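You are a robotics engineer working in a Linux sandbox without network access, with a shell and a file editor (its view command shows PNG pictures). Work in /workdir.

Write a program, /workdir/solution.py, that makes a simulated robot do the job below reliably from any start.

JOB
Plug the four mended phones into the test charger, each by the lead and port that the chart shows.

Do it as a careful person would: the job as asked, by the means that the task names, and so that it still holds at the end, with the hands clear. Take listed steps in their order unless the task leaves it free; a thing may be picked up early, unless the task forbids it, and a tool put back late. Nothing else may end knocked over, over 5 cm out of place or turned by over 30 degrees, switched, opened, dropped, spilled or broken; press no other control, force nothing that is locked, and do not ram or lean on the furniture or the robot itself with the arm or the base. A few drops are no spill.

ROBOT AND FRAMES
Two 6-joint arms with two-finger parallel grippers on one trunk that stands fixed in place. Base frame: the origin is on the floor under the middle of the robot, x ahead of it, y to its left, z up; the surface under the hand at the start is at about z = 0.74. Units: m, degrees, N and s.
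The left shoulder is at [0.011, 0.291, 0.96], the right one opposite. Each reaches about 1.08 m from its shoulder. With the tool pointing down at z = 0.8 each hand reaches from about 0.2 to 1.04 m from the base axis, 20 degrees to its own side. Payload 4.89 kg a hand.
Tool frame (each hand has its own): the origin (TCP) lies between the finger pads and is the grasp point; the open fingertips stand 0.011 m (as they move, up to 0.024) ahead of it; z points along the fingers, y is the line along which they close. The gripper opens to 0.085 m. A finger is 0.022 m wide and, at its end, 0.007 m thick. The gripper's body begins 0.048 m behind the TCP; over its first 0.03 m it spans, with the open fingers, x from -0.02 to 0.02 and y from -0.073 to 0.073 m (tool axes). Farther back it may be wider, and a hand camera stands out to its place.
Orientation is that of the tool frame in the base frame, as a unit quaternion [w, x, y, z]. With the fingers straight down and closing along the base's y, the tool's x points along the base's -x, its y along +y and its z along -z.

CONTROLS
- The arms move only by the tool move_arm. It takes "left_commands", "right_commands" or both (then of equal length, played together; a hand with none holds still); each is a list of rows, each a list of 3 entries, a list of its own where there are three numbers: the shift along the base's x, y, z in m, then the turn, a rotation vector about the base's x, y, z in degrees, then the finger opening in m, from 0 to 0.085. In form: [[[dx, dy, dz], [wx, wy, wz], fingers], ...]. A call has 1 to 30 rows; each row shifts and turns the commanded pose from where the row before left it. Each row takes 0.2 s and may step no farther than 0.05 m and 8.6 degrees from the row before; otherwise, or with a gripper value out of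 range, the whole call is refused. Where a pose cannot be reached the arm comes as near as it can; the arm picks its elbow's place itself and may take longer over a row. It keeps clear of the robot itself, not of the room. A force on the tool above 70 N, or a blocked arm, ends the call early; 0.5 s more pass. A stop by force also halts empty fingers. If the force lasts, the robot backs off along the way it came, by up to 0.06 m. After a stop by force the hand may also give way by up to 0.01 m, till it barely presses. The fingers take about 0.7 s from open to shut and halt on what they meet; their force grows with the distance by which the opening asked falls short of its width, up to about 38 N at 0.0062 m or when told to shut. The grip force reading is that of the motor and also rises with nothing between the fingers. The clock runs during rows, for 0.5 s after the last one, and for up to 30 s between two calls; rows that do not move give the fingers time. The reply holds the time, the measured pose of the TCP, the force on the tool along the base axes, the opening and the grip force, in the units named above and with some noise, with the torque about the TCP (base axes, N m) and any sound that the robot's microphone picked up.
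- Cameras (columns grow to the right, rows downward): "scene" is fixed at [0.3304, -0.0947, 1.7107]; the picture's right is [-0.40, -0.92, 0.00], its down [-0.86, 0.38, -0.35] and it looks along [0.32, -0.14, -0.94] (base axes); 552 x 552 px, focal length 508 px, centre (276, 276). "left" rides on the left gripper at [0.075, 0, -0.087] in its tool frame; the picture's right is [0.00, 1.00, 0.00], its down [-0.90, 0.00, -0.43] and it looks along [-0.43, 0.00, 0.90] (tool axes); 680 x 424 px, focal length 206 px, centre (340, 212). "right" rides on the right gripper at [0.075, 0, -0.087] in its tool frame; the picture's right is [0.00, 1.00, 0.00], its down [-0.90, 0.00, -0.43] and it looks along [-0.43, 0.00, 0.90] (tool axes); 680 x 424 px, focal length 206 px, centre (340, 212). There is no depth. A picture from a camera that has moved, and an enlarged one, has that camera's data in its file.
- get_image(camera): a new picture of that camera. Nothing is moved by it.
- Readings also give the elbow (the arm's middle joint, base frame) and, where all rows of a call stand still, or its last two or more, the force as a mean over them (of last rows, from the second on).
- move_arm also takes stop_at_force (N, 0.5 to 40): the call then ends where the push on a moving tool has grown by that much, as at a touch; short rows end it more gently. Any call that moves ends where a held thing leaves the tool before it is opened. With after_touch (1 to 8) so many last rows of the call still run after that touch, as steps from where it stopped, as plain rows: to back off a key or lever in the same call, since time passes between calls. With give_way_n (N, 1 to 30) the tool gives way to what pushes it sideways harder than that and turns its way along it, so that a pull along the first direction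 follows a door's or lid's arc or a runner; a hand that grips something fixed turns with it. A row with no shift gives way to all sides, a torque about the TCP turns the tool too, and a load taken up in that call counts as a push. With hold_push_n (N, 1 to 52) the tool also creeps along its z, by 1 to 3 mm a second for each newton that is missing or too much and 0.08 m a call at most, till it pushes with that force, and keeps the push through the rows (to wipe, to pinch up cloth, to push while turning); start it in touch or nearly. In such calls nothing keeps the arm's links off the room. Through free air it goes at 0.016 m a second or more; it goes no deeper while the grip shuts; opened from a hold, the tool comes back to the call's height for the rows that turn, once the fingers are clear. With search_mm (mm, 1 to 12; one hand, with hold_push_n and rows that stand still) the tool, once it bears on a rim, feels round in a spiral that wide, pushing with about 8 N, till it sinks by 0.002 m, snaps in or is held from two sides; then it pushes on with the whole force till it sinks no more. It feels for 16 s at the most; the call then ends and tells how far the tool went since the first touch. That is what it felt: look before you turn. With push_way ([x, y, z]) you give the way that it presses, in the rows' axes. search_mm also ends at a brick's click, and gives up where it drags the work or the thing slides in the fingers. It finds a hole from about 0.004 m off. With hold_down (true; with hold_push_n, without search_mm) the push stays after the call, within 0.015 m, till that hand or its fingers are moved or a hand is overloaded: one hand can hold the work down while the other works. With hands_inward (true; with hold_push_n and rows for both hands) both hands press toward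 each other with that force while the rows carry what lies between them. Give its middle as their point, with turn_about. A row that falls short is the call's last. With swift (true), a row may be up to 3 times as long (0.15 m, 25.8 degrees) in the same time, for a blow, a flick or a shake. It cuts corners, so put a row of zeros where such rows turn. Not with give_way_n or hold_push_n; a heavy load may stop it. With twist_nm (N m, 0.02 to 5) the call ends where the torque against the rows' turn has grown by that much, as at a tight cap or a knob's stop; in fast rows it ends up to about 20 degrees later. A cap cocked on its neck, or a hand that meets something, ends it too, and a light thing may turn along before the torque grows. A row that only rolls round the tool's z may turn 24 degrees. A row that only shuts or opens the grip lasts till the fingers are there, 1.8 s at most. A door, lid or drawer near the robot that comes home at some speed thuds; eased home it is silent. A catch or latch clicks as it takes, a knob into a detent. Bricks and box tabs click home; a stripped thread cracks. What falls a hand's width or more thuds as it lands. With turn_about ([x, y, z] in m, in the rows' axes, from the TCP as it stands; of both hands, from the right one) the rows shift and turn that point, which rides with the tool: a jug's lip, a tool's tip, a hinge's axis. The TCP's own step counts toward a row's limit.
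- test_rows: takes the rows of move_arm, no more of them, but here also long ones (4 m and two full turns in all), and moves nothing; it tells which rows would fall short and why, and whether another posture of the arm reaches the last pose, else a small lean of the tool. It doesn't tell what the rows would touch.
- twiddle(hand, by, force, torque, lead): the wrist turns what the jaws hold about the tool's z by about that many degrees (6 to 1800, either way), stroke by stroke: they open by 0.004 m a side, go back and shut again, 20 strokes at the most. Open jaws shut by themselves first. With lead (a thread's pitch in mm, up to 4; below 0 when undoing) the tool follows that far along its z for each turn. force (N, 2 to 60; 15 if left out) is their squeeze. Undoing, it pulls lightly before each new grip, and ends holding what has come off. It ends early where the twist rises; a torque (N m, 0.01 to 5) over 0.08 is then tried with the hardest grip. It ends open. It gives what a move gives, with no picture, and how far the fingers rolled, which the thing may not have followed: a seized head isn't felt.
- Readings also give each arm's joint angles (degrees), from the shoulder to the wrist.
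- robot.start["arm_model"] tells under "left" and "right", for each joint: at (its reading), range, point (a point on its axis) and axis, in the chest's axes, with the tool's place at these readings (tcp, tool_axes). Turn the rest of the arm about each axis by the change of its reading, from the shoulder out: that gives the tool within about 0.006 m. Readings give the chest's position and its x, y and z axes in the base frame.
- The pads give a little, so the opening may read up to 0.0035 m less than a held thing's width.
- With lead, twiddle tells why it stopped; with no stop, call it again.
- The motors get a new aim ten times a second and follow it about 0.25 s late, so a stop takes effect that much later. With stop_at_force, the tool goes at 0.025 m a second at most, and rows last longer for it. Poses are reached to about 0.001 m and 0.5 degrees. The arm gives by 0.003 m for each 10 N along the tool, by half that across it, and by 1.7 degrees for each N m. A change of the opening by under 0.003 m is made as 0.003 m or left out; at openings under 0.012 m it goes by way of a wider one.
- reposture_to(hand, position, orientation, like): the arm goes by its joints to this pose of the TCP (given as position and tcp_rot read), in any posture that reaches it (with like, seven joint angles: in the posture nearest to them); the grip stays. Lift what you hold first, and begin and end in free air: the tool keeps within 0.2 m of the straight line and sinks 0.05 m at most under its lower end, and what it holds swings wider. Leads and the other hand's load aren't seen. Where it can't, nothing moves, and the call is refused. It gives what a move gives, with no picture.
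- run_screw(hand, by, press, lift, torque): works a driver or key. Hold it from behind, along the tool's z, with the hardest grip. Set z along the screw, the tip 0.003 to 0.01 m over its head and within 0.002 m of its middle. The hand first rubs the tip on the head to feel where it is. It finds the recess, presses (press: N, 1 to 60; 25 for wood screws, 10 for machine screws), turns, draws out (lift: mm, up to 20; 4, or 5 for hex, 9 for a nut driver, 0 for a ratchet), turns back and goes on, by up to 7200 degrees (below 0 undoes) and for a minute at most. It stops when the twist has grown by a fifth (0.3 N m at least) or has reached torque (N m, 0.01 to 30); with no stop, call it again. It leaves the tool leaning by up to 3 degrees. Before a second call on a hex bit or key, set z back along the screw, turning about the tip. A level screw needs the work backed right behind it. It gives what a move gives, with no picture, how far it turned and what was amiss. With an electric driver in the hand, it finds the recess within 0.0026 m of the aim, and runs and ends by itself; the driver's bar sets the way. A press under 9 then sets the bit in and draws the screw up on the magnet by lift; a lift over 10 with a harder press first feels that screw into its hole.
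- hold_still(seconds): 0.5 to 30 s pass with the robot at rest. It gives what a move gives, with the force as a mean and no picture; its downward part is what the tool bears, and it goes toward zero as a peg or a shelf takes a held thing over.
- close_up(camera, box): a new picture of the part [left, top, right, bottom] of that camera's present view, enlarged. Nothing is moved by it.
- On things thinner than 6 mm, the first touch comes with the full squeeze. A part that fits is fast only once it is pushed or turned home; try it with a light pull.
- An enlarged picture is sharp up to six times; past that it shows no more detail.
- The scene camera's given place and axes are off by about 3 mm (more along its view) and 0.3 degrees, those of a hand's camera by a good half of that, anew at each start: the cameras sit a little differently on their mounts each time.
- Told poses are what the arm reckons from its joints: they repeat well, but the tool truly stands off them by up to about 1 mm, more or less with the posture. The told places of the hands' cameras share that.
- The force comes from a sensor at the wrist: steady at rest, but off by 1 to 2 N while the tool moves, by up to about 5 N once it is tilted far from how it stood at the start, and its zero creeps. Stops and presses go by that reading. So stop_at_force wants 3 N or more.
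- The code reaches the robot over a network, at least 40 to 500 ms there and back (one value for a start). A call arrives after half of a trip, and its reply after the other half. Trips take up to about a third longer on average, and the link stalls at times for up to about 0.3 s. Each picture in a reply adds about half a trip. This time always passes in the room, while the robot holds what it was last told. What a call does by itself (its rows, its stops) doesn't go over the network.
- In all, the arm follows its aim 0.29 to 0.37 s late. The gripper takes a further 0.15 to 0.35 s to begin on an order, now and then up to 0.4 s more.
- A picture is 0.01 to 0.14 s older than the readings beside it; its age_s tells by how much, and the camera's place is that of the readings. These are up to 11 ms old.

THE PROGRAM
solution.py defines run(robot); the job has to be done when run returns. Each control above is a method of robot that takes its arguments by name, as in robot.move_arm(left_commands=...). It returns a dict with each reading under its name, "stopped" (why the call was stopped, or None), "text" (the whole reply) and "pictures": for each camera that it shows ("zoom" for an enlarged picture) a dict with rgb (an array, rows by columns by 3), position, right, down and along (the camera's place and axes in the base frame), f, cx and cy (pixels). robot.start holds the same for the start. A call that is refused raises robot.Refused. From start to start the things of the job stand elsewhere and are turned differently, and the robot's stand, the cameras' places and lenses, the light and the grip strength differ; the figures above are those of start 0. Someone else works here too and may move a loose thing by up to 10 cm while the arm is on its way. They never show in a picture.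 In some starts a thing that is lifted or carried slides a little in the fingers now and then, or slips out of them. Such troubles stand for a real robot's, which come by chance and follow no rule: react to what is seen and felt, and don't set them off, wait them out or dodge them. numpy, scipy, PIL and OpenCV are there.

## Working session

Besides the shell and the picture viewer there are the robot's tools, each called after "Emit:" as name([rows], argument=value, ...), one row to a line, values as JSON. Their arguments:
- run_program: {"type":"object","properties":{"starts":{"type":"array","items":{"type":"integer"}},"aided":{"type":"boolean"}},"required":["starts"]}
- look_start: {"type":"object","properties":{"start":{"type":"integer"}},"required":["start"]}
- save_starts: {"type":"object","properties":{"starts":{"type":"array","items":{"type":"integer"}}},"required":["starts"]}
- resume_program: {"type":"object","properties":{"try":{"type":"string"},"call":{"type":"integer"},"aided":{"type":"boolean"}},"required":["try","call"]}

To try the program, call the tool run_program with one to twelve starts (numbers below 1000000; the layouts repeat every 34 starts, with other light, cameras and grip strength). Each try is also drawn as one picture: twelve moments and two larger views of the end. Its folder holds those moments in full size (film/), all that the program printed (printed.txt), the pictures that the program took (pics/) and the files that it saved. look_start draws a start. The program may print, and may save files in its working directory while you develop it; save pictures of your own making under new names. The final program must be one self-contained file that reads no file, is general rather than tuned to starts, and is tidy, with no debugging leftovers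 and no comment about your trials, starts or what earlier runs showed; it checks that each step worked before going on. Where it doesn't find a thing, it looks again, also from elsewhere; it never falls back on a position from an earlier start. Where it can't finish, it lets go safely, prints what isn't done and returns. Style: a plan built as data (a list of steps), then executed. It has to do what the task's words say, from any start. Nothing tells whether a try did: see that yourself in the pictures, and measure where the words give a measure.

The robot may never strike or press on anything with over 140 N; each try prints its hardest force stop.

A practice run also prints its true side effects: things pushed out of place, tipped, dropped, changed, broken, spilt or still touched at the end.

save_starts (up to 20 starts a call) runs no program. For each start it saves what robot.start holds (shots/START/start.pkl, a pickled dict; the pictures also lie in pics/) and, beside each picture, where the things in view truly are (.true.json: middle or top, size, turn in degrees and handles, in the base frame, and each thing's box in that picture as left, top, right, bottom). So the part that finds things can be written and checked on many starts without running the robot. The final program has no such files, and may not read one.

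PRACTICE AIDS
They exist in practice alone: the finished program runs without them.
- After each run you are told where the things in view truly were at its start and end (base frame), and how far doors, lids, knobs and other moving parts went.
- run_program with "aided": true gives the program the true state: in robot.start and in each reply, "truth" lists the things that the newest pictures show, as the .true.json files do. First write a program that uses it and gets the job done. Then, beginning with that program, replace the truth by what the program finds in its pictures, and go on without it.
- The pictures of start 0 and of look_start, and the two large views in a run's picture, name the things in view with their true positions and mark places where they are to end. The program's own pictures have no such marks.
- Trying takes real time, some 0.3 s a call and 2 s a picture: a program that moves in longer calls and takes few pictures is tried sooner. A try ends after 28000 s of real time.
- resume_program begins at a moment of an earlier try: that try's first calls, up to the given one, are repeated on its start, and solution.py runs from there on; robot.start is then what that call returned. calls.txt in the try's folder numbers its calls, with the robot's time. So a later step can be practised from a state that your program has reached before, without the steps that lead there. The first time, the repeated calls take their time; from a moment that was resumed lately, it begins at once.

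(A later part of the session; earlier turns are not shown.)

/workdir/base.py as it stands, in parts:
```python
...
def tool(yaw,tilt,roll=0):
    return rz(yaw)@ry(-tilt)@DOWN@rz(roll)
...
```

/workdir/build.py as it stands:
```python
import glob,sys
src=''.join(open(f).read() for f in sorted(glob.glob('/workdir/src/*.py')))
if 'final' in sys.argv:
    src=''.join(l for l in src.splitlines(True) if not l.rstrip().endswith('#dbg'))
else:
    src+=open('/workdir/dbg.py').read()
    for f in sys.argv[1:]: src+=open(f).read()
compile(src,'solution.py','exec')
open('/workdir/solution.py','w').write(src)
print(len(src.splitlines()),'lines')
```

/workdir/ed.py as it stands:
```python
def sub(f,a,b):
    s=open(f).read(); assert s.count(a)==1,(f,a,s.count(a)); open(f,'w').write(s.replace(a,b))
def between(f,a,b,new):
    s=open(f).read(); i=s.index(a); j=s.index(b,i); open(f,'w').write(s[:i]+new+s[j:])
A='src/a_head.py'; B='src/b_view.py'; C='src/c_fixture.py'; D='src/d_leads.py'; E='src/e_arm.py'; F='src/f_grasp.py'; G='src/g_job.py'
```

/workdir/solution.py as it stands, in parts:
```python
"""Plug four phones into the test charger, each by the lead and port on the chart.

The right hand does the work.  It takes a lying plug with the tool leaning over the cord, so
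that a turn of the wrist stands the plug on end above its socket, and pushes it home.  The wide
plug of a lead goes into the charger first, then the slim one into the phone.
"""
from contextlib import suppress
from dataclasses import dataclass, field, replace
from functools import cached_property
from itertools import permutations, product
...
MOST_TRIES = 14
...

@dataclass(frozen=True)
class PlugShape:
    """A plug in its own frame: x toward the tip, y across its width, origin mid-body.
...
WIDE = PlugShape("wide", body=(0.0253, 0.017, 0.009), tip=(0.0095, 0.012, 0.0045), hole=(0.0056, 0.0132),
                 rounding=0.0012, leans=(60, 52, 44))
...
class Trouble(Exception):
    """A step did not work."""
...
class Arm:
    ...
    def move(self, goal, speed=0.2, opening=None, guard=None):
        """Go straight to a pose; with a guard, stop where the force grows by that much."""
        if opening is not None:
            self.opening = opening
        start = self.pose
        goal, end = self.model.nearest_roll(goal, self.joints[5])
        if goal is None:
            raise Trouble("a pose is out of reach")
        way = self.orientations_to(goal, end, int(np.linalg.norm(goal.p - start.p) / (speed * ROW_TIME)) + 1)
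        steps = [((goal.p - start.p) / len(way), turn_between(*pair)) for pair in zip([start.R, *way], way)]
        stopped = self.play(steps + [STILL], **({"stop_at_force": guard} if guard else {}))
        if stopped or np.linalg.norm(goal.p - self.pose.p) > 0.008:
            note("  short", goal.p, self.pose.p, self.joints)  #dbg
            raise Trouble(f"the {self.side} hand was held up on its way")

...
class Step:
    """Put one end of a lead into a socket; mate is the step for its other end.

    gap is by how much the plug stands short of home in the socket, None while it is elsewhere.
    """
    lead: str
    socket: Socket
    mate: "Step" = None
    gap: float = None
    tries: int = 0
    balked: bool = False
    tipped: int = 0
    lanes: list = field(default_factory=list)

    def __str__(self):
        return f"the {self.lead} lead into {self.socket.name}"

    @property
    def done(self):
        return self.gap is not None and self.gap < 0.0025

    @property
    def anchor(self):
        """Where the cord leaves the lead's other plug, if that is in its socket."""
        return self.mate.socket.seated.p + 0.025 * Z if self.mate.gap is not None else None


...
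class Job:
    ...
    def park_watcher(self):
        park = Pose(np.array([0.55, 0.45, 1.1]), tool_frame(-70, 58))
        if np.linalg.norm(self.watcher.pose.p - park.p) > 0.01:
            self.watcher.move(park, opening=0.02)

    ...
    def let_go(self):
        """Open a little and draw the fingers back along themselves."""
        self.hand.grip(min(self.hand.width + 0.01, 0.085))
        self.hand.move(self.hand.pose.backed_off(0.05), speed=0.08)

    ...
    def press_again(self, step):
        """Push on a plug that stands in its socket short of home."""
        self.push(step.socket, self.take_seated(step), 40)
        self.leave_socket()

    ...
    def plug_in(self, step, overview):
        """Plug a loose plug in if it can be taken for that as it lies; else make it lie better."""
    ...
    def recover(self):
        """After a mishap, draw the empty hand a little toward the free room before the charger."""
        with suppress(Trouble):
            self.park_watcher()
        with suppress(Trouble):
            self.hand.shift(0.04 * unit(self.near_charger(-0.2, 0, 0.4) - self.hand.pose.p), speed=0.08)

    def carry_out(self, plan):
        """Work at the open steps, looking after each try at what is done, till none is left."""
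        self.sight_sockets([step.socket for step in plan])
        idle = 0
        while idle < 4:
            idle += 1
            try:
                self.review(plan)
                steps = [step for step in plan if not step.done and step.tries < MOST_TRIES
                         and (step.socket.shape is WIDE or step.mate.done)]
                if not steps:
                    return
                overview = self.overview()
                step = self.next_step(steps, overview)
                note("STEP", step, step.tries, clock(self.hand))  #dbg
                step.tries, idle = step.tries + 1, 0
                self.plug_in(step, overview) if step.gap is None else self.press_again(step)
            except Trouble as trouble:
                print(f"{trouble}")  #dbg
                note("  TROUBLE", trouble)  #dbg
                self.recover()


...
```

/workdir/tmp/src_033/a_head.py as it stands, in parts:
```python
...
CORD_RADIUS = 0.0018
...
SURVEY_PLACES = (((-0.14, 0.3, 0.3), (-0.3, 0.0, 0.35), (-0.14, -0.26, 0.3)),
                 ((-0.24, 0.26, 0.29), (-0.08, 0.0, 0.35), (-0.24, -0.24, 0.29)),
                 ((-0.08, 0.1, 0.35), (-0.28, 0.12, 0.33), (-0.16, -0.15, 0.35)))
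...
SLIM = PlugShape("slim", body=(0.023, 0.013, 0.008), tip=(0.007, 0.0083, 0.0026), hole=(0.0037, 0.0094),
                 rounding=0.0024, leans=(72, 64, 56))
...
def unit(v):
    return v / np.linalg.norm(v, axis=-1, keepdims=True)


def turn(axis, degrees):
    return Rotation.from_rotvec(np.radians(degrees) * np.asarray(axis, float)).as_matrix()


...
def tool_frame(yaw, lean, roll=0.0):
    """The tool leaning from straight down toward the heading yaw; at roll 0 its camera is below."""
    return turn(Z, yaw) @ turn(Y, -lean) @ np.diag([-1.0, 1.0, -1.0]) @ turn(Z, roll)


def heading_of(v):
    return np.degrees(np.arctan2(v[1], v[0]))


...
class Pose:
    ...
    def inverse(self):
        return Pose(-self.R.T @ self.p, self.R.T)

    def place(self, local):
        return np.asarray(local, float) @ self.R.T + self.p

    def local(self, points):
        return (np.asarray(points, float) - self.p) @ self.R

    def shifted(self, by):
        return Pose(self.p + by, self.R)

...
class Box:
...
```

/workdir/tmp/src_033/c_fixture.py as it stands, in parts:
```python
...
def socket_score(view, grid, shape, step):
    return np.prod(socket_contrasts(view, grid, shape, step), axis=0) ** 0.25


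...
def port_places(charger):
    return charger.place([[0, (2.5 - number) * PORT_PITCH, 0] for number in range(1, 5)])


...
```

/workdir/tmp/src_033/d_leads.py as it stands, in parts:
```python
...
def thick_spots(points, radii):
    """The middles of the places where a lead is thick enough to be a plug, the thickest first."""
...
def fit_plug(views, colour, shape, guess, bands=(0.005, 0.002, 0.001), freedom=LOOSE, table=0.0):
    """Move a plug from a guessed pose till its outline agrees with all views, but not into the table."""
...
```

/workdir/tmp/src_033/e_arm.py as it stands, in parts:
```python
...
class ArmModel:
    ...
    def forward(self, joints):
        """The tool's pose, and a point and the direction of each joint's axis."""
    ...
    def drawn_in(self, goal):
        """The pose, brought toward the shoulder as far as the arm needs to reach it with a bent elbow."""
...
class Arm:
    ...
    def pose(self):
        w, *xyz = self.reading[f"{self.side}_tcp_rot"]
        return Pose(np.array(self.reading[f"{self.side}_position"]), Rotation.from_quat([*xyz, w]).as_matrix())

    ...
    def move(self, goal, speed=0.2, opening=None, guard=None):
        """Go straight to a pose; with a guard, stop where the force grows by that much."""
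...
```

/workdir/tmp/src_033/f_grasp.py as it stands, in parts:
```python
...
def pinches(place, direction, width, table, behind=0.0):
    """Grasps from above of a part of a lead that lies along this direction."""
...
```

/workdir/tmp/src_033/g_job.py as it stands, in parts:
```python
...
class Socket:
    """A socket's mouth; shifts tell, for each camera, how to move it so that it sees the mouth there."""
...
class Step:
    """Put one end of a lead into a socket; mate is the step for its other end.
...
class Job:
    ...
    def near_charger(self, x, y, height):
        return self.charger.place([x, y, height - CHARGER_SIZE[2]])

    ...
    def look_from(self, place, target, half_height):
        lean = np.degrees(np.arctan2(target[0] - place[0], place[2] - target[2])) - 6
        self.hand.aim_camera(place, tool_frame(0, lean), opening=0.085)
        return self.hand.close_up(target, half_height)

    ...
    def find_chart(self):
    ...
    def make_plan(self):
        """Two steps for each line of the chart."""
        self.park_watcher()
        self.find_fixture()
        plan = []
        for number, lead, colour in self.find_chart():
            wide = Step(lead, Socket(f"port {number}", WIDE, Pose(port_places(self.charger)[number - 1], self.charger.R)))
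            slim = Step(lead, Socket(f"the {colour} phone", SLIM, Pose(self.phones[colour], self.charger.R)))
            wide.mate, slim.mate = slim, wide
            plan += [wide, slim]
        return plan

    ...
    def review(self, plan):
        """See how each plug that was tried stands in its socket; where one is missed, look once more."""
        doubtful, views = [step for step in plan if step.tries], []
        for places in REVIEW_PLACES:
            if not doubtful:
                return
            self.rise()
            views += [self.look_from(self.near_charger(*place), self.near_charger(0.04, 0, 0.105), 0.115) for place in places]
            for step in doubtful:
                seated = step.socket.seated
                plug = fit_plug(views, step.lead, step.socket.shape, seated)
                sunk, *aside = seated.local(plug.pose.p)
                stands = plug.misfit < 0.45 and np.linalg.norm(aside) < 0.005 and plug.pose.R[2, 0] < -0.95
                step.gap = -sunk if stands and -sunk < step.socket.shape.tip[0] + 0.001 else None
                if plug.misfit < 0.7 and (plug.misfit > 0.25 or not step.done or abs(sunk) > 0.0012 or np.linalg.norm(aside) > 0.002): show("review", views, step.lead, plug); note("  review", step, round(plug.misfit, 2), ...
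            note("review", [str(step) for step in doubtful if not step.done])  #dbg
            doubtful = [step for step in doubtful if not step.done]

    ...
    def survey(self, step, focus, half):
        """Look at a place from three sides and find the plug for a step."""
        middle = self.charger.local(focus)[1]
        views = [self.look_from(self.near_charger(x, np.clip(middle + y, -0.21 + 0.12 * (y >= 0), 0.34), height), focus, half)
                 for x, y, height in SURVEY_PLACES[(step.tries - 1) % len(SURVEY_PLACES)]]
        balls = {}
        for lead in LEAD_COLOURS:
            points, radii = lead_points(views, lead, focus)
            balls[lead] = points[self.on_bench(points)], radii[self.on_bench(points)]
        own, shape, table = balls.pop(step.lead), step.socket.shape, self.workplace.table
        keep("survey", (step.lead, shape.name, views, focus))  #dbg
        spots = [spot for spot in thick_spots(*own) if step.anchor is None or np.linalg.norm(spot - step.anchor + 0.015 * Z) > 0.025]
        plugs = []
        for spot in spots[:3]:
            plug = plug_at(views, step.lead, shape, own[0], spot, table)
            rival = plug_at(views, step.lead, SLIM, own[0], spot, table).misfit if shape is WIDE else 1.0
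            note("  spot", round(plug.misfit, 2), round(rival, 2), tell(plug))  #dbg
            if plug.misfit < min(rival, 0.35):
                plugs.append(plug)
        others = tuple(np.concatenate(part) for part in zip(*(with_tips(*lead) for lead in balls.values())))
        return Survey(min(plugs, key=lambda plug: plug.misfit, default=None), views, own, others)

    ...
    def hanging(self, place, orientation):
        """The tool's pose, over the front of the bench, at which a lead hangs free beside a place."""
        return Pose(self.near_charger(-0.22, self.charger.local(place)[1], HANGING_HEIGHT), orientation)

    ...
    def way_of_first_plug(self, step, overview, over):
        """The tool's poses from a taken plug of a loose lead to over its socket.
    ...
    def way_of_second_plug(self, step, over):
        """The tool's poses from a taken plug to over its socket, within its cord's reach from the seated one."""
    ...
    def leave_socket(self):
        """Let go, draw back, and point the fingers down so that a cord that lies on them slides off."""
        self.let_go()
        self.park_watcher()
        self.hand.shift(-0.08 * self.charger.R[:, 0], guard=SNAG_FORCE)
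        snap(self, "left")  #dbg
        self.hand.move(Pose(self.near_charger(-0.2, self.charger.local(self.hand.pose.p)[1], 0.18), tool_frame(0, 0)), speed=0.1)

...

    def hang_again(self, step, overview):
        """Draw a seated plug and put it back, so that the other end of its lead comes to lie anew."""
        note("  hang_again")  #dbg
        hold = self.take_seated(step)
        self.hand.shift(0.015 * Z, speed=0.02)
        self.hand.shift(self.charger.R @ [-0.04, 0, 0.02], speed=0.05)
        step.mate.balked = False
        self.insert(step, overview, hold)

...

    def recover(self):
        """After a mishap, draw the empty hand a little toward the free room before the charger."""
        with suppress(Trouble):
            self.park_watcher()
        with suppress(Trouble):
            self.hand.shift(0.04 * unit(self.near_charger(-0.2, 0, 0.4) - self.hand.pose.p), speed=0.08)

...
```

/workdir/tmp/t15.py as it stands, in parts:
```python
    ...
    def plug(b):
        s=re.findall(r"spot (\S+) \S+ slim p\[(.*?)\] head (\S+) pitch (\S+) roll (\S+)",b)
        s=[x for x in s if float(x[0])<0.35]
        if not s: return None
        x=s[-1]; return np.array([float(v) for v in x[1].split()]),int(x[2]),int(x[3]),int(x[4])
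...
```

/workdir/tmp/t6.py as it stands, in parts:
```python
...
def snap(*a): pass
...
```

View /workdir/tmp/g.png

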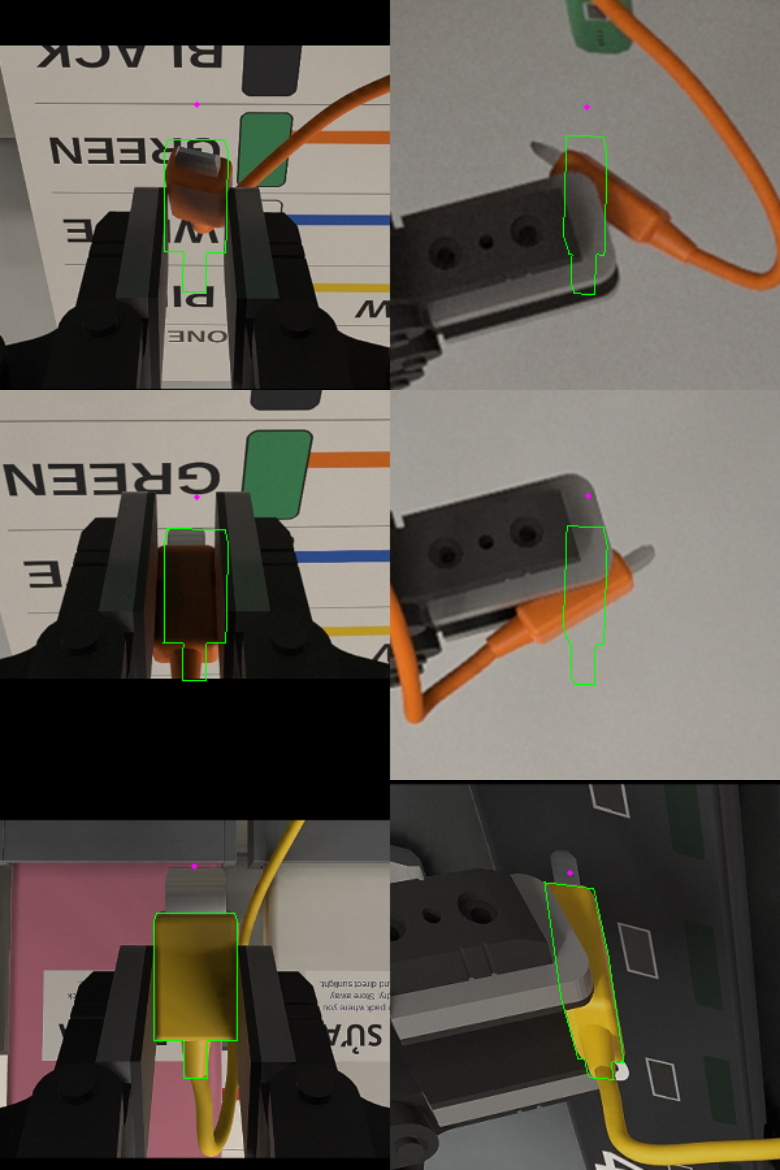

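```bash
cd /workdir && python3 - <<'E'
import glob,re
for f in sorted(glob.glob('runs/03[0-3]_*/log.txt')):
    out=[];cur=None
    for l in open(f):
        if l.startswith('STEP'): slim='phone' in l; cur=[]; out.append((slim,cur))
        m=re.match(r'\s+push (\d+) \[\s*(\S+)\s+(\S+)\s+(\S+?)\s*\] (\S+)',l)
        if m: cur.append(f"{m[1]}:{m[2]}{'s' if m[5]=='snap' else ''}")
        m=re.match(r'\s+inspect \[.*?\] \[\s*(\S+)\s+(\S+)\s+(\S+?)\s*\]',l)
        if m: cur.append(f"(z{m[3]})")
    print(f[5:-8],' | '.join(' '.join(c) for s,c in out if s and c))
E
```

```text
030_start13 (z-0.1) 20:6.7s | (z0.7) 20:6.8s | (z1.2) 20:6.6s | (z1.) 20:7.3s
030_start14 (z0.) 20:3.2 34:10.9s | (z1.) 20:7.2s | (z1.4) 20:6.8s | (z0.8) 20:2.7 34:9.5s
030_start15 (z1.1) 20:6.8s | (z0.5) 20:6.8s | (z-0.1) 20:0.1 20:6.3s | (z2.1) 20:7.s
030_start16 (z0.5) 20:7.2s | (z-1.) 20:7.2s | (z0.2) 20:7.2s | (z1.5) 20:6.9s
030_start17 (z0.6) 20:7.5s | (z0.7) 20:7.3s | (z0.1) 20:7.4s | (z1.1) 20:0.3 20:0.2 20:6.8s
030_start18 (z1.) 20:7.3s | (z0.1) 20:7.4s | (z-0.9) 20:7.1s | (z-0.) 20:6.8s
030_start19 (z-0.2) 20:7.2s | (z0.) 20:6.9s | (z0.3) 20:6.7s | (z0.5) 20:6.8s
030_start20 (z0.4) 20:2.8 34:7.7s | (z0.5) 20:6.5s | (z-0.4) 20:6.9s | (z0.1) 20:6.6s
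030_start21 (z-0.4) 20:7.2s | (z-1.3) 20:7.3s | (z-0.3) 20:7.1s | (z0.4) 20:8.9s
030_start22 (z-0.) 20:7.6s | (z-0.5) 20:7.3s | (z0.2) 20:7.3s | (z0.1) 20:7.1s
030_start41 (z-0.5) 20:6.8s | (z-0.3) 20:7.4s
030_start42 (z-0.7) 20:7.2s | (z-1.1) 20:7.3s | (z0.1) 20:7.s | (z0.1) 20:2.7 34:5.2s
031_start23 (z0.7) 20:0.2 20:0. 20:6.7s | (z1.4) 20:7.1s | (z-0.2) 20:7.3s
031_start24 (z-1.3) 20:5.6s 34:10.9 (z-0.1) 20:6.8 34:7.1 | (z2.8) 20:0.2 20:0.4 20:0.2 20:0.2 20:0.3 (z0.5) 20:-0.2 20:-0.1 20:0. 20:-0.1 20:6.4s | (z-0.5) 20:7.1s | (z-0.7) 20:7.7s
031_start25 (z0.4) 20:7.5s | (z1.1) 20:3.5 34:11.7s | (z0.3) 20:3.5 34:8.4s | (z1.5) 20:6.8s
031_start26 (z0.) 20:7.6s | (z-0.2) 20:0.2 20:0.2 20:7.s | (z-0.5) 20:7.5s | (z0.2) 20:7.4s
031_start75 (z-0.2) 20:7.3s | (z0.) 20:7.4s | (z-0.) 20:7.5s | (z-0.4) 20:7.6s
031_start76 (z-0.7) 20:7.1s | (z-0.4) 20:6.5s | (z0.2) 20:6.9s | (z-0.2) 20:6.8s
032_start27 (z0.1) 20:3.1 34:7.4s | (z1.) 20:9.9s | (z-0.4) 20:10.s | (z0.3) 20:2.9 34:10.9s | (z-0.9) 20:9.8s | (z0.5) 20:6.8s | (z0.4) 20:10.s | (z0.2) 20:7.2s
032_start28 (z0.7) 20:10.s | (z0.3) 20:7.3s | (z0.3) 20:7.5s | (z-0.1) 20:6.9s | (z-0.1) 20:9.8s | (z0.6) 20:7.3s
033_start29 (z0.8) 20:6.4s | (z0.6) 20:2.6 34:16.6s | (z0.8) 20:2.8 34:8.1s | (z0.) 20:7.2s
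033_start30 (z-0.5) 20:6.7s | (z-1.8) | (z-0.2) 20:2.9 34:7.s | (z-0.4) 20:6.7s | (z-0.) 20:6.8s
033_start32 (z-0.8) 20:6.9s | (z0.6) 20:7.s | (z0.8) 20:2.1 34:10.3s | (z-0.4) 20:6.8s
033_start33 (z0.1) 20:2.9 34:22.7 (z-3.9) | (z-0.) 20:6.7s | (z-0.1) 20:7.s | (z-0.3) 20:7.3s | (z-1.) 20:7.1s
033_start34 (z-0.4) 20:7.7s | (z-0.2) 20:6.9s | (z0.5) 20:7.1s | (z1.9) 20:7.1s
033_start35 (z1.) 20:7.1s | (z0.3) 20:6.5s | (z-0.4) 20:7.1s | (z1.) 20:6.1s
033_start36 (z-0.5) 20:7.1s | (z0.4) 20:7.6s | (z-0.1) 20:7.2s | (z-0.2) 20:6.8s
033_start37 (z0.3) 20:7.2s | (z0.) 20:7.1s | (z0.4) 20:7.2s | (z0.3) 20:6.9s
033_start57 (z-0.8) 20:7.1s | (z0.3) 20:6.7s | (z-0.9) 20:7.2s | (z-0.4) 20:7.s
033_start61 (z0.1) 20:6.7s | (z0.6) 20:6.6s | (z0.5) 20:-0.5 20:6.5s | (z0.2) 20:6.5s
033_start62 (z0.3) 20:1.5 34:11.4s | (z-0.3) 20:7.3s | (z-0.3) 20:7.s | (z-0.1) 20:6.8s
033_start65 (z-0.3) 20:6.6s | (z-0.) 20:6.6s | (z0.2) 20:6.7s | (z1.3) 20:7.s
```

```bash
cd /workdir && grep -B3 -A2 -E "held thing left|slipped" runs/*/log.txt | cut -c6-190 | head -70; grep -l "held thing left" runs/*/calls.txt runs/*/printed.txt 2>/dev/null | head; ls runs | wc -l
```

```text
015_start12/log.txt-  grasp (np.float64(0.2), 0.029)
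015_start12/log.txt-  hover 0.06 wide p[ 0.6865 -0.0864  0.7443] head 9 pitch -0 roll -3 | wide yellow plug err [-0.5 -0.3  0.3]
015_start12/log.txt-  closed 0.0168 [-0.7  0.3  0.3]
015_start12/log.txt:  arm None stopped in row 5 (right hand): the held thing left the tool; the commanded pose is now the measured one
015_start12/log.txt-  short [ 0.6741 -0.0879  0.8863] [ 0.6744 -0.0879  0.8545] [  19.2   33.2  106.9  169.4   95.4 -171. ]
015_start12/log.txt-  TROUBLE the right hand was held up on its way

015_start12/log.txt-  grasp (np.float64(0.9), 0.029)
015_start12/log.txt-  hover 0.05 wide p[ 0.7547 -0.1658  0.7436] head -24 pitch 0 roll 0 | wide blue plug err [-0.4 -0.2 -0.4]
015_start12/log.txt-  closed 0.0168 [-0.5  0.8  0.4]
015_start12/log.txt:  arm None stopped in row 5 (right hand): the held thing left the tool; the commanded pose is now the measured one
015_start12/log.txt-  short [ 0.7433 -0.1601  0.8864] [ 0.7428 -0.1603  0.852 ] [  16.5   38.3   95.8  158.   109.2 -143.4]
015_start12/log.txt-  TROUBLE the right hand was held up on its way

015_start6/log.txt-  lay_out 0.0 0.1
015_start6/log.txt-  closed 0.0144 [0.5 0.2 0.3]
015_start6/log.txt-  lay_pose [-0.191 -0.044 -0.036] -150 0
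015_start6/log.txt:  arm None stopped in row 3 (right hand): the held thing left the tool; the commanded pose is now the measured one
015_start6/log.txt-  short [ 0.7087 -0.0894  0.8061] [ 0.7086 -0.0894  0.8052] [ 16.4  43.4  81.  124.5  90.1  -4.5]
015_start6/log.txt-  TROUBLE the right hand was held up on its way

031_start24/log.txt-  lay_out 0.0 0.4
031_start24/log.txt-  closed 0.0173 [ 0.4  0.2 -0. ]
031_start24/log.txt-  lay_pose [-0.07   0.08  -0.036] 0 0
031_start24/log.txt:  arm None stopped in row 2 (right hand): the held thing left the tool; the commanded pose is now the measured one
031_start24/log.txt-  short [ 0.6046 -0.0812  0.884 ] [ 0.6039 -0.0815  0.7892] [ 19.8  35.5  99.  134.4  89.9 -52.4]
031_start24/log.txt-  TROUBLE the right hand was held up on its way
88
```

```bash
cd /workdir && sed -n 95,100p runs/033_start29/calls.txt | cut -c1-300; grep -c thud runs/033*/calls.txt; python3 - <<'E'
from ed import *
sub(G,'''    gap is by how much the plug stands short of home in the socket, None while it is elsewhere.
    """''','''    gap is by how much the plug stands short of home in the socket, None while it is elsewhere.
    The other fields note what has been tried, so that the next try differs.
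    """''')
sub(G,'''    balked: bool = False
''','''    balked: bool = False
    pressed: bool = False
''')
sub(G,'''        """Push on a plug that stands in its socket short of home."""
''','''        """Push on a plug that stands in its socket short of home."""
        step.pressed = True
''')
sub(G,'''        """After a mishap, draw the empty hand a little toward the free room before the charger."""
        with suppress(Trouble):
            self.park_watcher()
''','''        """After a mishap, let go, and draw the hand a little toward the free room before the charger."""
        with suppress(Trouble):
            self.park_watcher()
        if self.hand.opening == 0:
            with suppress(Trouble):
                self.let_go()
''')
sub(G,'''                steps = [step for step in plan if not step.done and step.tries < MOST_TRIES
                         and (step.socket.shape is WIDE or step.mate.done)]
''','''                steps = open_steps(plan)
''')
sub(G,'''@dataclass
class Survey:''','''def open_steps(plan):
    """The steps that may be tried now, wide plugs before their mates; at last, those whose plugs stand a little proud."""
    steps = [step for step in plan if not step.done and step.tries < MOST_TRIES and (step.socket.shape is WIDE or step.mate.done)]
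    return steps or [step for step in plan if step.done and step.gap > 0.0012 and not step.pressed]


@dataclass
class Survey:''')
sub(G,'''                self.plug_in(step, overview) if step.gap is None else self.press_again(step)
            except Trouble as trouble:
                print(f"{trouble}")  #dbg
''','''                if step.gap is None:
                    self.plug_in(step, overview)
                else:
                    self.press_again(step)
            except Trouble as trouble:
                print(f"Mishap: {trouble}.")
''')
sub(E,'''            raise Trouble(f"the {self.side} hand was held up on its way")''','''            raise Trouble(self.reading["stopped"] or f"the {self.side} hand fell short of its goal")''')
between(A,'"""Plug four phones','from contextlib','''"""Plug four phones into the test charger, each by the lead and port on the chart.

The chart gives the plan, a list of steps that each put one plug into one socket: the wide plug
of a lead into the charger, then its slim plug into the phone.  The right hand does the work.
It takes a lying plug with the tool leaning over the cord, so that a turn of the wrist stands the
plug on end above its socket; there both hands' cameras see how the plug sits in the fingers, and
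it is pushed home.  After each try the robot looks at all plugs, and what is not seated is redone.
"""
''')
E
python3 build.py final; awk 'length>125' solution.py | wc -l; python3 - <<'E'
import ast,re
s=open('/workdir/solution.py').read(); t=ast.parse(s)
names=set()
for n in ast.walk(t):
    if isinstance(n,(ast.FunctionDef,ast.ClassDef)): names.add(n.name)
    if isinstance(n,ast.Assign):
        for x in n.targets:
            for y in ast.walk(x):
                if isinstance(y,ast.Name): names.add(y.id)
                if isinstance(y,ast.Attribute): names.add(y.attr)
    if isinstance(n,ast.AnnAssign): names.add(n.target.id)
    if isinstance(n,(ast.Import,ast.ImportFrom)): names|={a.asname or a.name for a in n.names}
print([n for n in names if len(re.findall(r'\b'+n+r'\b',s))<2])
for f in ast.walk(t):
    if isinstance(f,ast.FunctionDef):
        st={n.id for n in ast.walk(f) if isinstance(n,ast.Name) and isinstance(n.ctx,ast.Store)}|{a.arg for a in f.args.args}
        ld={n.id for n in ast.walk(f) if isinstance(n,ast.Name) and isinstance(n.ctx,ast.Load)}
        if st-ld-{'_'}: print(f.name,st-ld)
E
awk 'length>125{print FILENAME": "FNR": "length}' solution.py; python3 build.py
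```

```text
95 205.1 s move_arm
96 210.2 s move_arm
97 212.4 s move_arm
98 214.4 s move_arm
99 218.5 s move_arm
100 222.8 s move_arm
runs/033_start29/calls.txt:0
runs/033_start30/calls.txt:0
runs/033_start32/calls.txt:0
runs/033_start33/calls.txt:0
runs/033_start34/calls.txt:0
runs/033_start35/calls.txt:0
runs/033_start36/calls.txt:0
runs/033_start37/calls.txt:0
runs/033_start57/calls.txt:0
runs/033_start61/calls.txt:0
runs/033_start62/calls.txt:0
runs/033_start65/calls.txt:0
1603 lines
8
['__matmul__', '__str__']
solution.py: 932: 132
solution.py: 998: 130
solution.py: 1145: 126
solution.py: 1204: 126
solution.py: 1211: 133
solution.py: 1344: 133
solution.py: 1419: 129
solution.py: 1498: 129
1706 lines
```

```bash
cd /workdir && python3 - <<'E'
from ed import *
s=open(G).read().replace('hang_again','plug_again'); open(G,'w').write(s)
sub(G,'''        """Draw a seated plug and put it back, so that the other end of its lead comes to lie anew."""''','''        """Draw a plug from its socket and put it back, so that the rest of its lead comes to lie anew."""''')
sub(G,'''        step.mate.balked = False
''','''        step.pressed = step.mate.balked = False
''')
sub(G,'''                if step.gap is None:
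                    self.plug_in(step, overview)
                else:
                    self.press_again(step)
''','''                self.attempt(step, overview)
''')
sub(G,'''    def recover(self):''','''    def attempt(self, step, overview):
        """Do the next thing for a step, by where its plug is and what has been tried."""
        if step.gap is None:
            self.plug_in(step, overview)
        elif step.pressed:
            self.plug_again(step, overview)
        else:
            self.press_again(step)

    def recover(self):''')
E
grep -n -v '#dbg' src/*.py | awk '{s=$0; sub(/^[^:]*:[^:]*:/,"",s); if (length(s)>120) print length(s), $0}'
```

```text
121 src/c_fixture.py:81:    total = sum(np.minimum(ndimage.maximum_filter(socket_score(view, grid, SLIM, step), size=13), 0.2) for view in views)
122 src/e_arm.py:15:        self.tool = chest @ Pose(np.array(model["tcp"]), Rotation.from_matrix(np.array(model["tool_axes"]).T).as_matrix())
121 src/e_arm.py:118:            return [Rotation.from_rotvec(np.radians(whole) * k / count).as_matrix() @ start for k in range(1, count + 1)]
122 src/e_arm.py:120:            way = [self.model.forward(joints)[0].R for joints in np.linspace(self.joints, end, rows + 1)[1:-1]] + [goal.R]
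124 src/f_grasp.py:20:    body = [(0, 0, -z, 0.043) for z in (0.09, 0.13, 0.17, 0.22, 0.27)] + [(0.081, 0, -0.1, 0.02), (-0.05, 0, -0.108, 0.026)]
123 src/f_grasp.py:95:    return Pose(np.array([length / 2 - 0.003 - foremost[0], 0, thickness / 2 + 0.002 - deepest[2]]), orientation).inverse()
132 src/f_grasp.py:133:        if ahead.any() and here.any() and after.any() and np.ptp(points[here], axis=0).max() < 0.012 and radii[here].max() < 0.0032:
122 src/g_job.py:59:    """The steps that may be tried now, wide plugs before their mates; at last, those whose plugs stand a little proud."""
130 src/g_job.py:60:    steps = [step for step in plan if not step.done and step.tries < MOST_TRIES and (step.socket.shape is WIDE or step.mate.done)]
121 src/g_job.py:77:        outer = Box(self.plug.pose.shifted(-0.008 * self.plug.pose.R[:, 0]), np.add(self.plug.shape.body, [0.016, 0, 0]))
122 src/g_job.py:160:            wide = Step(lead, Socket(f"port {number}", WIDE, Pose(port_places(self.charger)[number - 1], self.charger.R)))
126 src/g_job.py:212:            views += [self.look_from(self.near_charger(*place), self.near_charger(0.04, 0, 0.105), 0.115) for place in places]
126 src/g_job.py:274:        views = [self.look_from(self.near_charger(x, np.clip(middle + y, -0.21 + 0.12 * (y >= 0), 0.34), height), focus, half)
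133 src/g_job.py:282:        spots = [spot for spot in thick_spots(*own) if step.anchor is None or np.linalg.norm(spot - step.anchor + 0.015 * Z) > 0.025]
125 src/g_job.py:353:        again = fit_plug(survey.views + [view], step.lead, plug.shape, plug.pose, (0.002, 0.001), table=self.workplace.table)
133 src/g_job.py:420:            best_heading = np.clip(heading_of(survey.plug.pose.R[:, 0] @ foot.R) + 2.5 * np.clip(survey.plug.roll, -25, 25), -60, 90)
121 src/g_job.py:454:        return [start.shifted(0.12 * Z), self.hanging(start.p, start.R), self.hanging(place.place([-0.2, 0, 0]), tool.R),
121 src/g_job.py:484:            return min(room(track), 0.035) - 0.1 * abs(lane) - 0.02 * sum(abs(lane - used) < 0.05 for used in step.lanes)
129 src/g_job.py:498:        return [self.hand.model.drawn_in(start.shifted(0.1 * Z)), self.hanging(start.p, start.R), self.hanging(landing, start.R),
129 src/g_job.py:582:        self.hand.move(Pose(self.near_charger(-0.2, self.charger.local(self.hand.pose.p)[1], 0.18), tool_frame(0, 0)), speed=0.1)
124 src/g_job.py:606:        poses = self.way_of_first_plug(step, overview, over) if step.anchor is None else self.way_of_second_plug(step, over)
```

```bash
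cd /workdir && python3 - <<'E'
from ed import *
sub(C,'''    total = sum(np.minimum(ndimage.maximum_filter(socket_score(view, grid, SLIM, step), size=13), 0.2) for view in views)
    total = cv2.GaussianBlur(total, (0, 0), 2)
''','''    scores = [ndimage.maximum_filter(socket_score(view, grid, SLIM, step), size=13) for view in views]
    total = cv2.GaussianBlur(sum(np.minimum(score, 0.2) for score in scores), (0, 0), 2)
''')
sub(E,'''        self.tool = chest @ Pose(np.array(model["tcp"]), Rotation.from_matrix(np.array(model["tool_axes"]).T).as_matrix())
''','''        tool_axes = Rotation.from_matrix(np.array(model["tool_axes"]).T).as_matrix()
        self.tool = chest @ Pose(np.array(model["tcp"]), tool_axes)
''')
sub(E,'''            return [Rotation.from_rotvec(np.radians(whole) * k / count).as_matrix() @ start for k in range(1, count + 1)]
''','''            return [turn(whole, k / count) @ start for k in range(1, count + 1)]
''')
sub(E,'''            way = [self.model.forward(joints)[0].R for joints in np.linspace(self.joints, end, rows + 1)[1:-1]] + [goal.R]
''','''            between = np.linspace(self.joints, end, rows + 1)[1:-1]
            way = [self.model.forward(joints)[0].R for joints in between] + [goal.R]
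''')
sub(F,'''    body = [(0, 0, -z, 0.043) for z in (0.09, 0.13, 0.17, 0.22, 0.27)] + [(0.081, 0, -0.1, 0.02), (-0.05, 0, -0.108, 0.026)]
''','''    body = [(0, 0, -z, 0.043) for z in (0.09, 0.13, 0.17, 0.22, 0.27)]
    body += [(0.081, 0, -0.1, 0.02), (-0.05, 0, -0.108, 0.026)]
''')
sub(F,'''    return Pose(np.array([length / 2 - 0.003 - foremost[0], 0, thickness / 2 + 0.002 - deepest[2]]), orientation).inverse()
''','''    place = np.array([length / 2 - 0.003 - foremost[0], 0, thickness / 2 + 0.002 - deepest[2]])
    return Pose(place, orientation).inverse()
''')
sub(F,'''        if ahead.any() and here.any() and after.any() and np.ptp(points[here], axis=0).max() < 0.012 and radii[here].max() < 0.0032:
            direction = unit(points[ahead].mean(axis=0) - points[after].mean(axis=0))
            if abs(direction[2]) < 0.8:
                grasps += pinches(points[here].mean(axis=0), direction, 2 * CORD_RADIUS, table, behind)
''','''        if not (ahead.any() and here.any() and after.any()):
            continue
        direction = unit(points[ahead].mean(axis=0) - points[after].mean(axis=0))
        if np.ptp(points[here], axis=0).max() < 0.012 and radii[here].max() < 0.0032 and abs(direction[2]) < 0.8:
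            grasps += pinches(points[here].mean(axis=0), direction, 2 * CORD_RADIUS, table, behind)
''')
sub(G,'''    """The steps that may be tried now, wide plugs before their mates; at last, those whose plugs stand a little proud."""
    steps = [step for step in plan if not step.done and step.tries < MOST_TRIES and (step.socket.shape is WIDE or step.mate.done)]
''','''    """The steps that may be tried now, wide plugs before their mates; at last, those that stand a little proud."""
    steps = [step for step in plan
             if not step.done and step.tries < MOST_TRIES and (step.socket.shape is WIDE or step.mate.done)]
''')
sub(G,'''        outer = Box(self.plug.pose.shifted(-0.008 * self.plug.pose.R[:, 0]), np.add(self.plug.shape.body, [0.016, 0, 0]))
''','''        pose = self.plug.pose
        outer = Box(pose.shifted(-0.008 * pose.R[:, 0]), np.add(self.plug.shape.body, [0.016, 0, 0]))
''')
sub(G,'''        plan = []
        for number, lead, colour in self.find_chart():
            wide = Step(lead, Socket(f"port {number}", WIDE, Pose(port_places(self.charger)[number - 1], self.charger.R)))
''','''        plan, ports = [], port_places(self.charger)
        for number, lead, colour in self.find_chart():
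            wide = Step(lead, Socket(f"port {number}", WIDE, Pose(ports[number - 1], self.charger.R)))
''')
sub(G,'''        doubtful, views = [step for step in plan if step.tries], []
''','''        doubtful, views, middle = [step for step in plan if step.tries], [], self.near_charger(0.04, 0, 0.105)
''')
sub(G,'''self.near_charger(*place), self.near_charger(0.04, 0, 0.105), 0.115)''','''self.near_charger(*place), middle, 0.115)''')
sub(G,'''        middle = self.charger.local(focus)[1]
        views = [self.look_from(self.near_charger(x, np.clip(middle + y, -0.21 + 0.12 * (y >= 0), 0.34), height), focus, half)
                 for x, y, height in SURVEY_PLACES[(step.tries - 1) % len(SURVEY_PLACES)]]
        balls = {}
''','''        views, balls = [], {}
        for x, beside, height in SURVEY_PLACES[(step.tries - 1) % len(SURVEY_PLACES)]:
            y = np.clip(self.charger.local(focus)[1] + beside, -0.21 if beside < 0 else -0.09, 0.34)
            views.append(self.look_from(self.near_charger(x, y, height), focus, half))
''')
sub(G,'''        spots = [spot for spot in thick_spots(*own) if step.anchor is None or np.linalg.norm(spot - step.anchor + 0.015 * Z) > 0.025]
''','''        spots = [spot for spot in thick_spots(*own)
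                 if step.anchor is None or np.linalg.norm(spot - step.anchor + 0.015 * Z) > 0.025]
''')
sub(G,'''        again = fit_plug(survey.views + [view], step.lead, plug.shape, plug.pose, (0.002, 0.001), table=self.workplace.table)
''','''        again = fit_plug(survey.views + [view], step.lead, plug.shape, plug.pose,
                         bands=(0.002, 0.001), table=self.workplace.table)
''')
sub(G,'''            best_heading = np.clip(heading_of(survey.plug.pose.R[:, 0] @ foot.R) + 2.5 * np.clip(survey.plug.roll, -25, 25), -60, 90)
''','''            now = heading_of(survey.plug.pose.R[:, 0] @ foot.R)
            best_heading = np.clip(now + 2.5 * np.clip(survey.plug.roll, -25, 25), -60, 90)
''')
sub(G,'''        return [start.shifted(0.12 * Z), self.hanging(start.p, start.R), self.hanging(place.place([-0.2, 0, 0]), tool.R),
                tool.shifted(0.04 * Z), tool.shifted(0.012 * Z)]
''','''        return [start.shifted(0.12 * Z), self.hanging(start.p, start.R),
                self.hanging(place.place([-0.2, 0, 0]), tool.R), tool.shifted(0.04 * Z), tool.shifted(0.012 * Z)]
''')
sub(G,'''            return min(room(track), 0.035) - 0.1 * abs(lane) - 0.02 * sum(abs(lane - used) < 0.05 for used in step.lanes)
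''','''            repeats = sum(abs(lane - used) < 0.05 for used in step.lanes)
            return min(room(track), 0.035) - 0.1 * abs(lane) - 0.02 * repeats
''')
sub(G,'''        return [self.hand.model.drawn_in(start.shifted(0.1 * Z)), self.hanging(start.p, start.R), self.hanging(landing, start.R),
                self.hanging(landing, over.R), over.shifted(mouth.R @ [-0.08, lane / 3, 0.01]), over]
''','''        return [self.hand.model.drawn_in(start.shifted(0.1 * Z)), self.hanging(start.p, start.R),
                self.hanging(landing, start.R), self.hanging(landing, over.R),
                over.shifted(mouth.R @ [-0.08, lane / 3, 0.01]), over]
''')
sub(G,'''        self.hand.move(Pose(self.near_charger(-0.2, self.charger.local(self.hand.pose.p)[1], 0.18), tool_frame(0, 0)), speed=0.1)
''','''        place = self.near_charger(-0.2, self.charger.local(self.hand.pose.p)[1], 0.18)
        self.hand.move(Pose(place, tool_frame(0, 0)), speed=0.1)
''')
sub(G,'''        poses = self.way_of_first_plug(step, overview, over) if step.anchor is None else self.way_of_second_plug(step, over)
''','''        loose = step.anchor is None
        poses = self.way_of_first_plug(step, overview, over) if loose else self.way_of_second_plug(step, over)
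''')
sub(G,'''        snap(self, "left")  #dbg
''','')
E
python3 build.py && timeout 500 python3 tmp/t6.py | grep -v post | grep -v press | tail
```

```text
1725 lines
[0.726, -0.165, 0.776]
   lay 0 77 (-0.13, 0.2) 0 ok 0 clear -0.0
   carry 0 -10 (0, -0.25) 0 unreachable rows 1 clear 0.003
Traceback (most recent call last):
  File "/workdir/tmp/t6.py", line 63, in <module>
    wide.gap=0; j.overview(); j.hang_again(wide,OV()); j.rise(); f.rep('hang',k)
                              ^^^^^^^^^^^^
AttributeError: 'Job' object has no attribute 'hang_again'. Did you mean: 'plug_again'?
```

```bash
cd /workdir && sed -i 's/hang_again/plug_again/' tmp/t6.py && timeout 550 python3 tmp/t6.py | grep -v post | grep -v press | tail
```

```text
   carry 0 -10 (0, -0.25) 0 unreachable rows 2 clear 0.003
   lay 3 77 (-0.13, 0.2) 0 ok 0 clear -0.0
   lay 2 77 (-0.13, 0.2) 0 ok 0 clear -0.0
[0.826, -0.165, 0.776]
[0.726, -0.265, 0.776]
   lay 0 77 (-0.13, 0.2) 0 ok 0 clear -0.0
   carry 0 -10 (0, -0.25) 0 unreachable rows 1 clear 0.003
   lay 3 77 (-0.13, 0.2) 0 ok 0 clear -0.0
   lay 2 77 (-0.13, 0.2) 0 ok 0 clear -0.0
   carry 2 -10 (0, -0.25) 0 unreachable rows 2 clear 0.003
```

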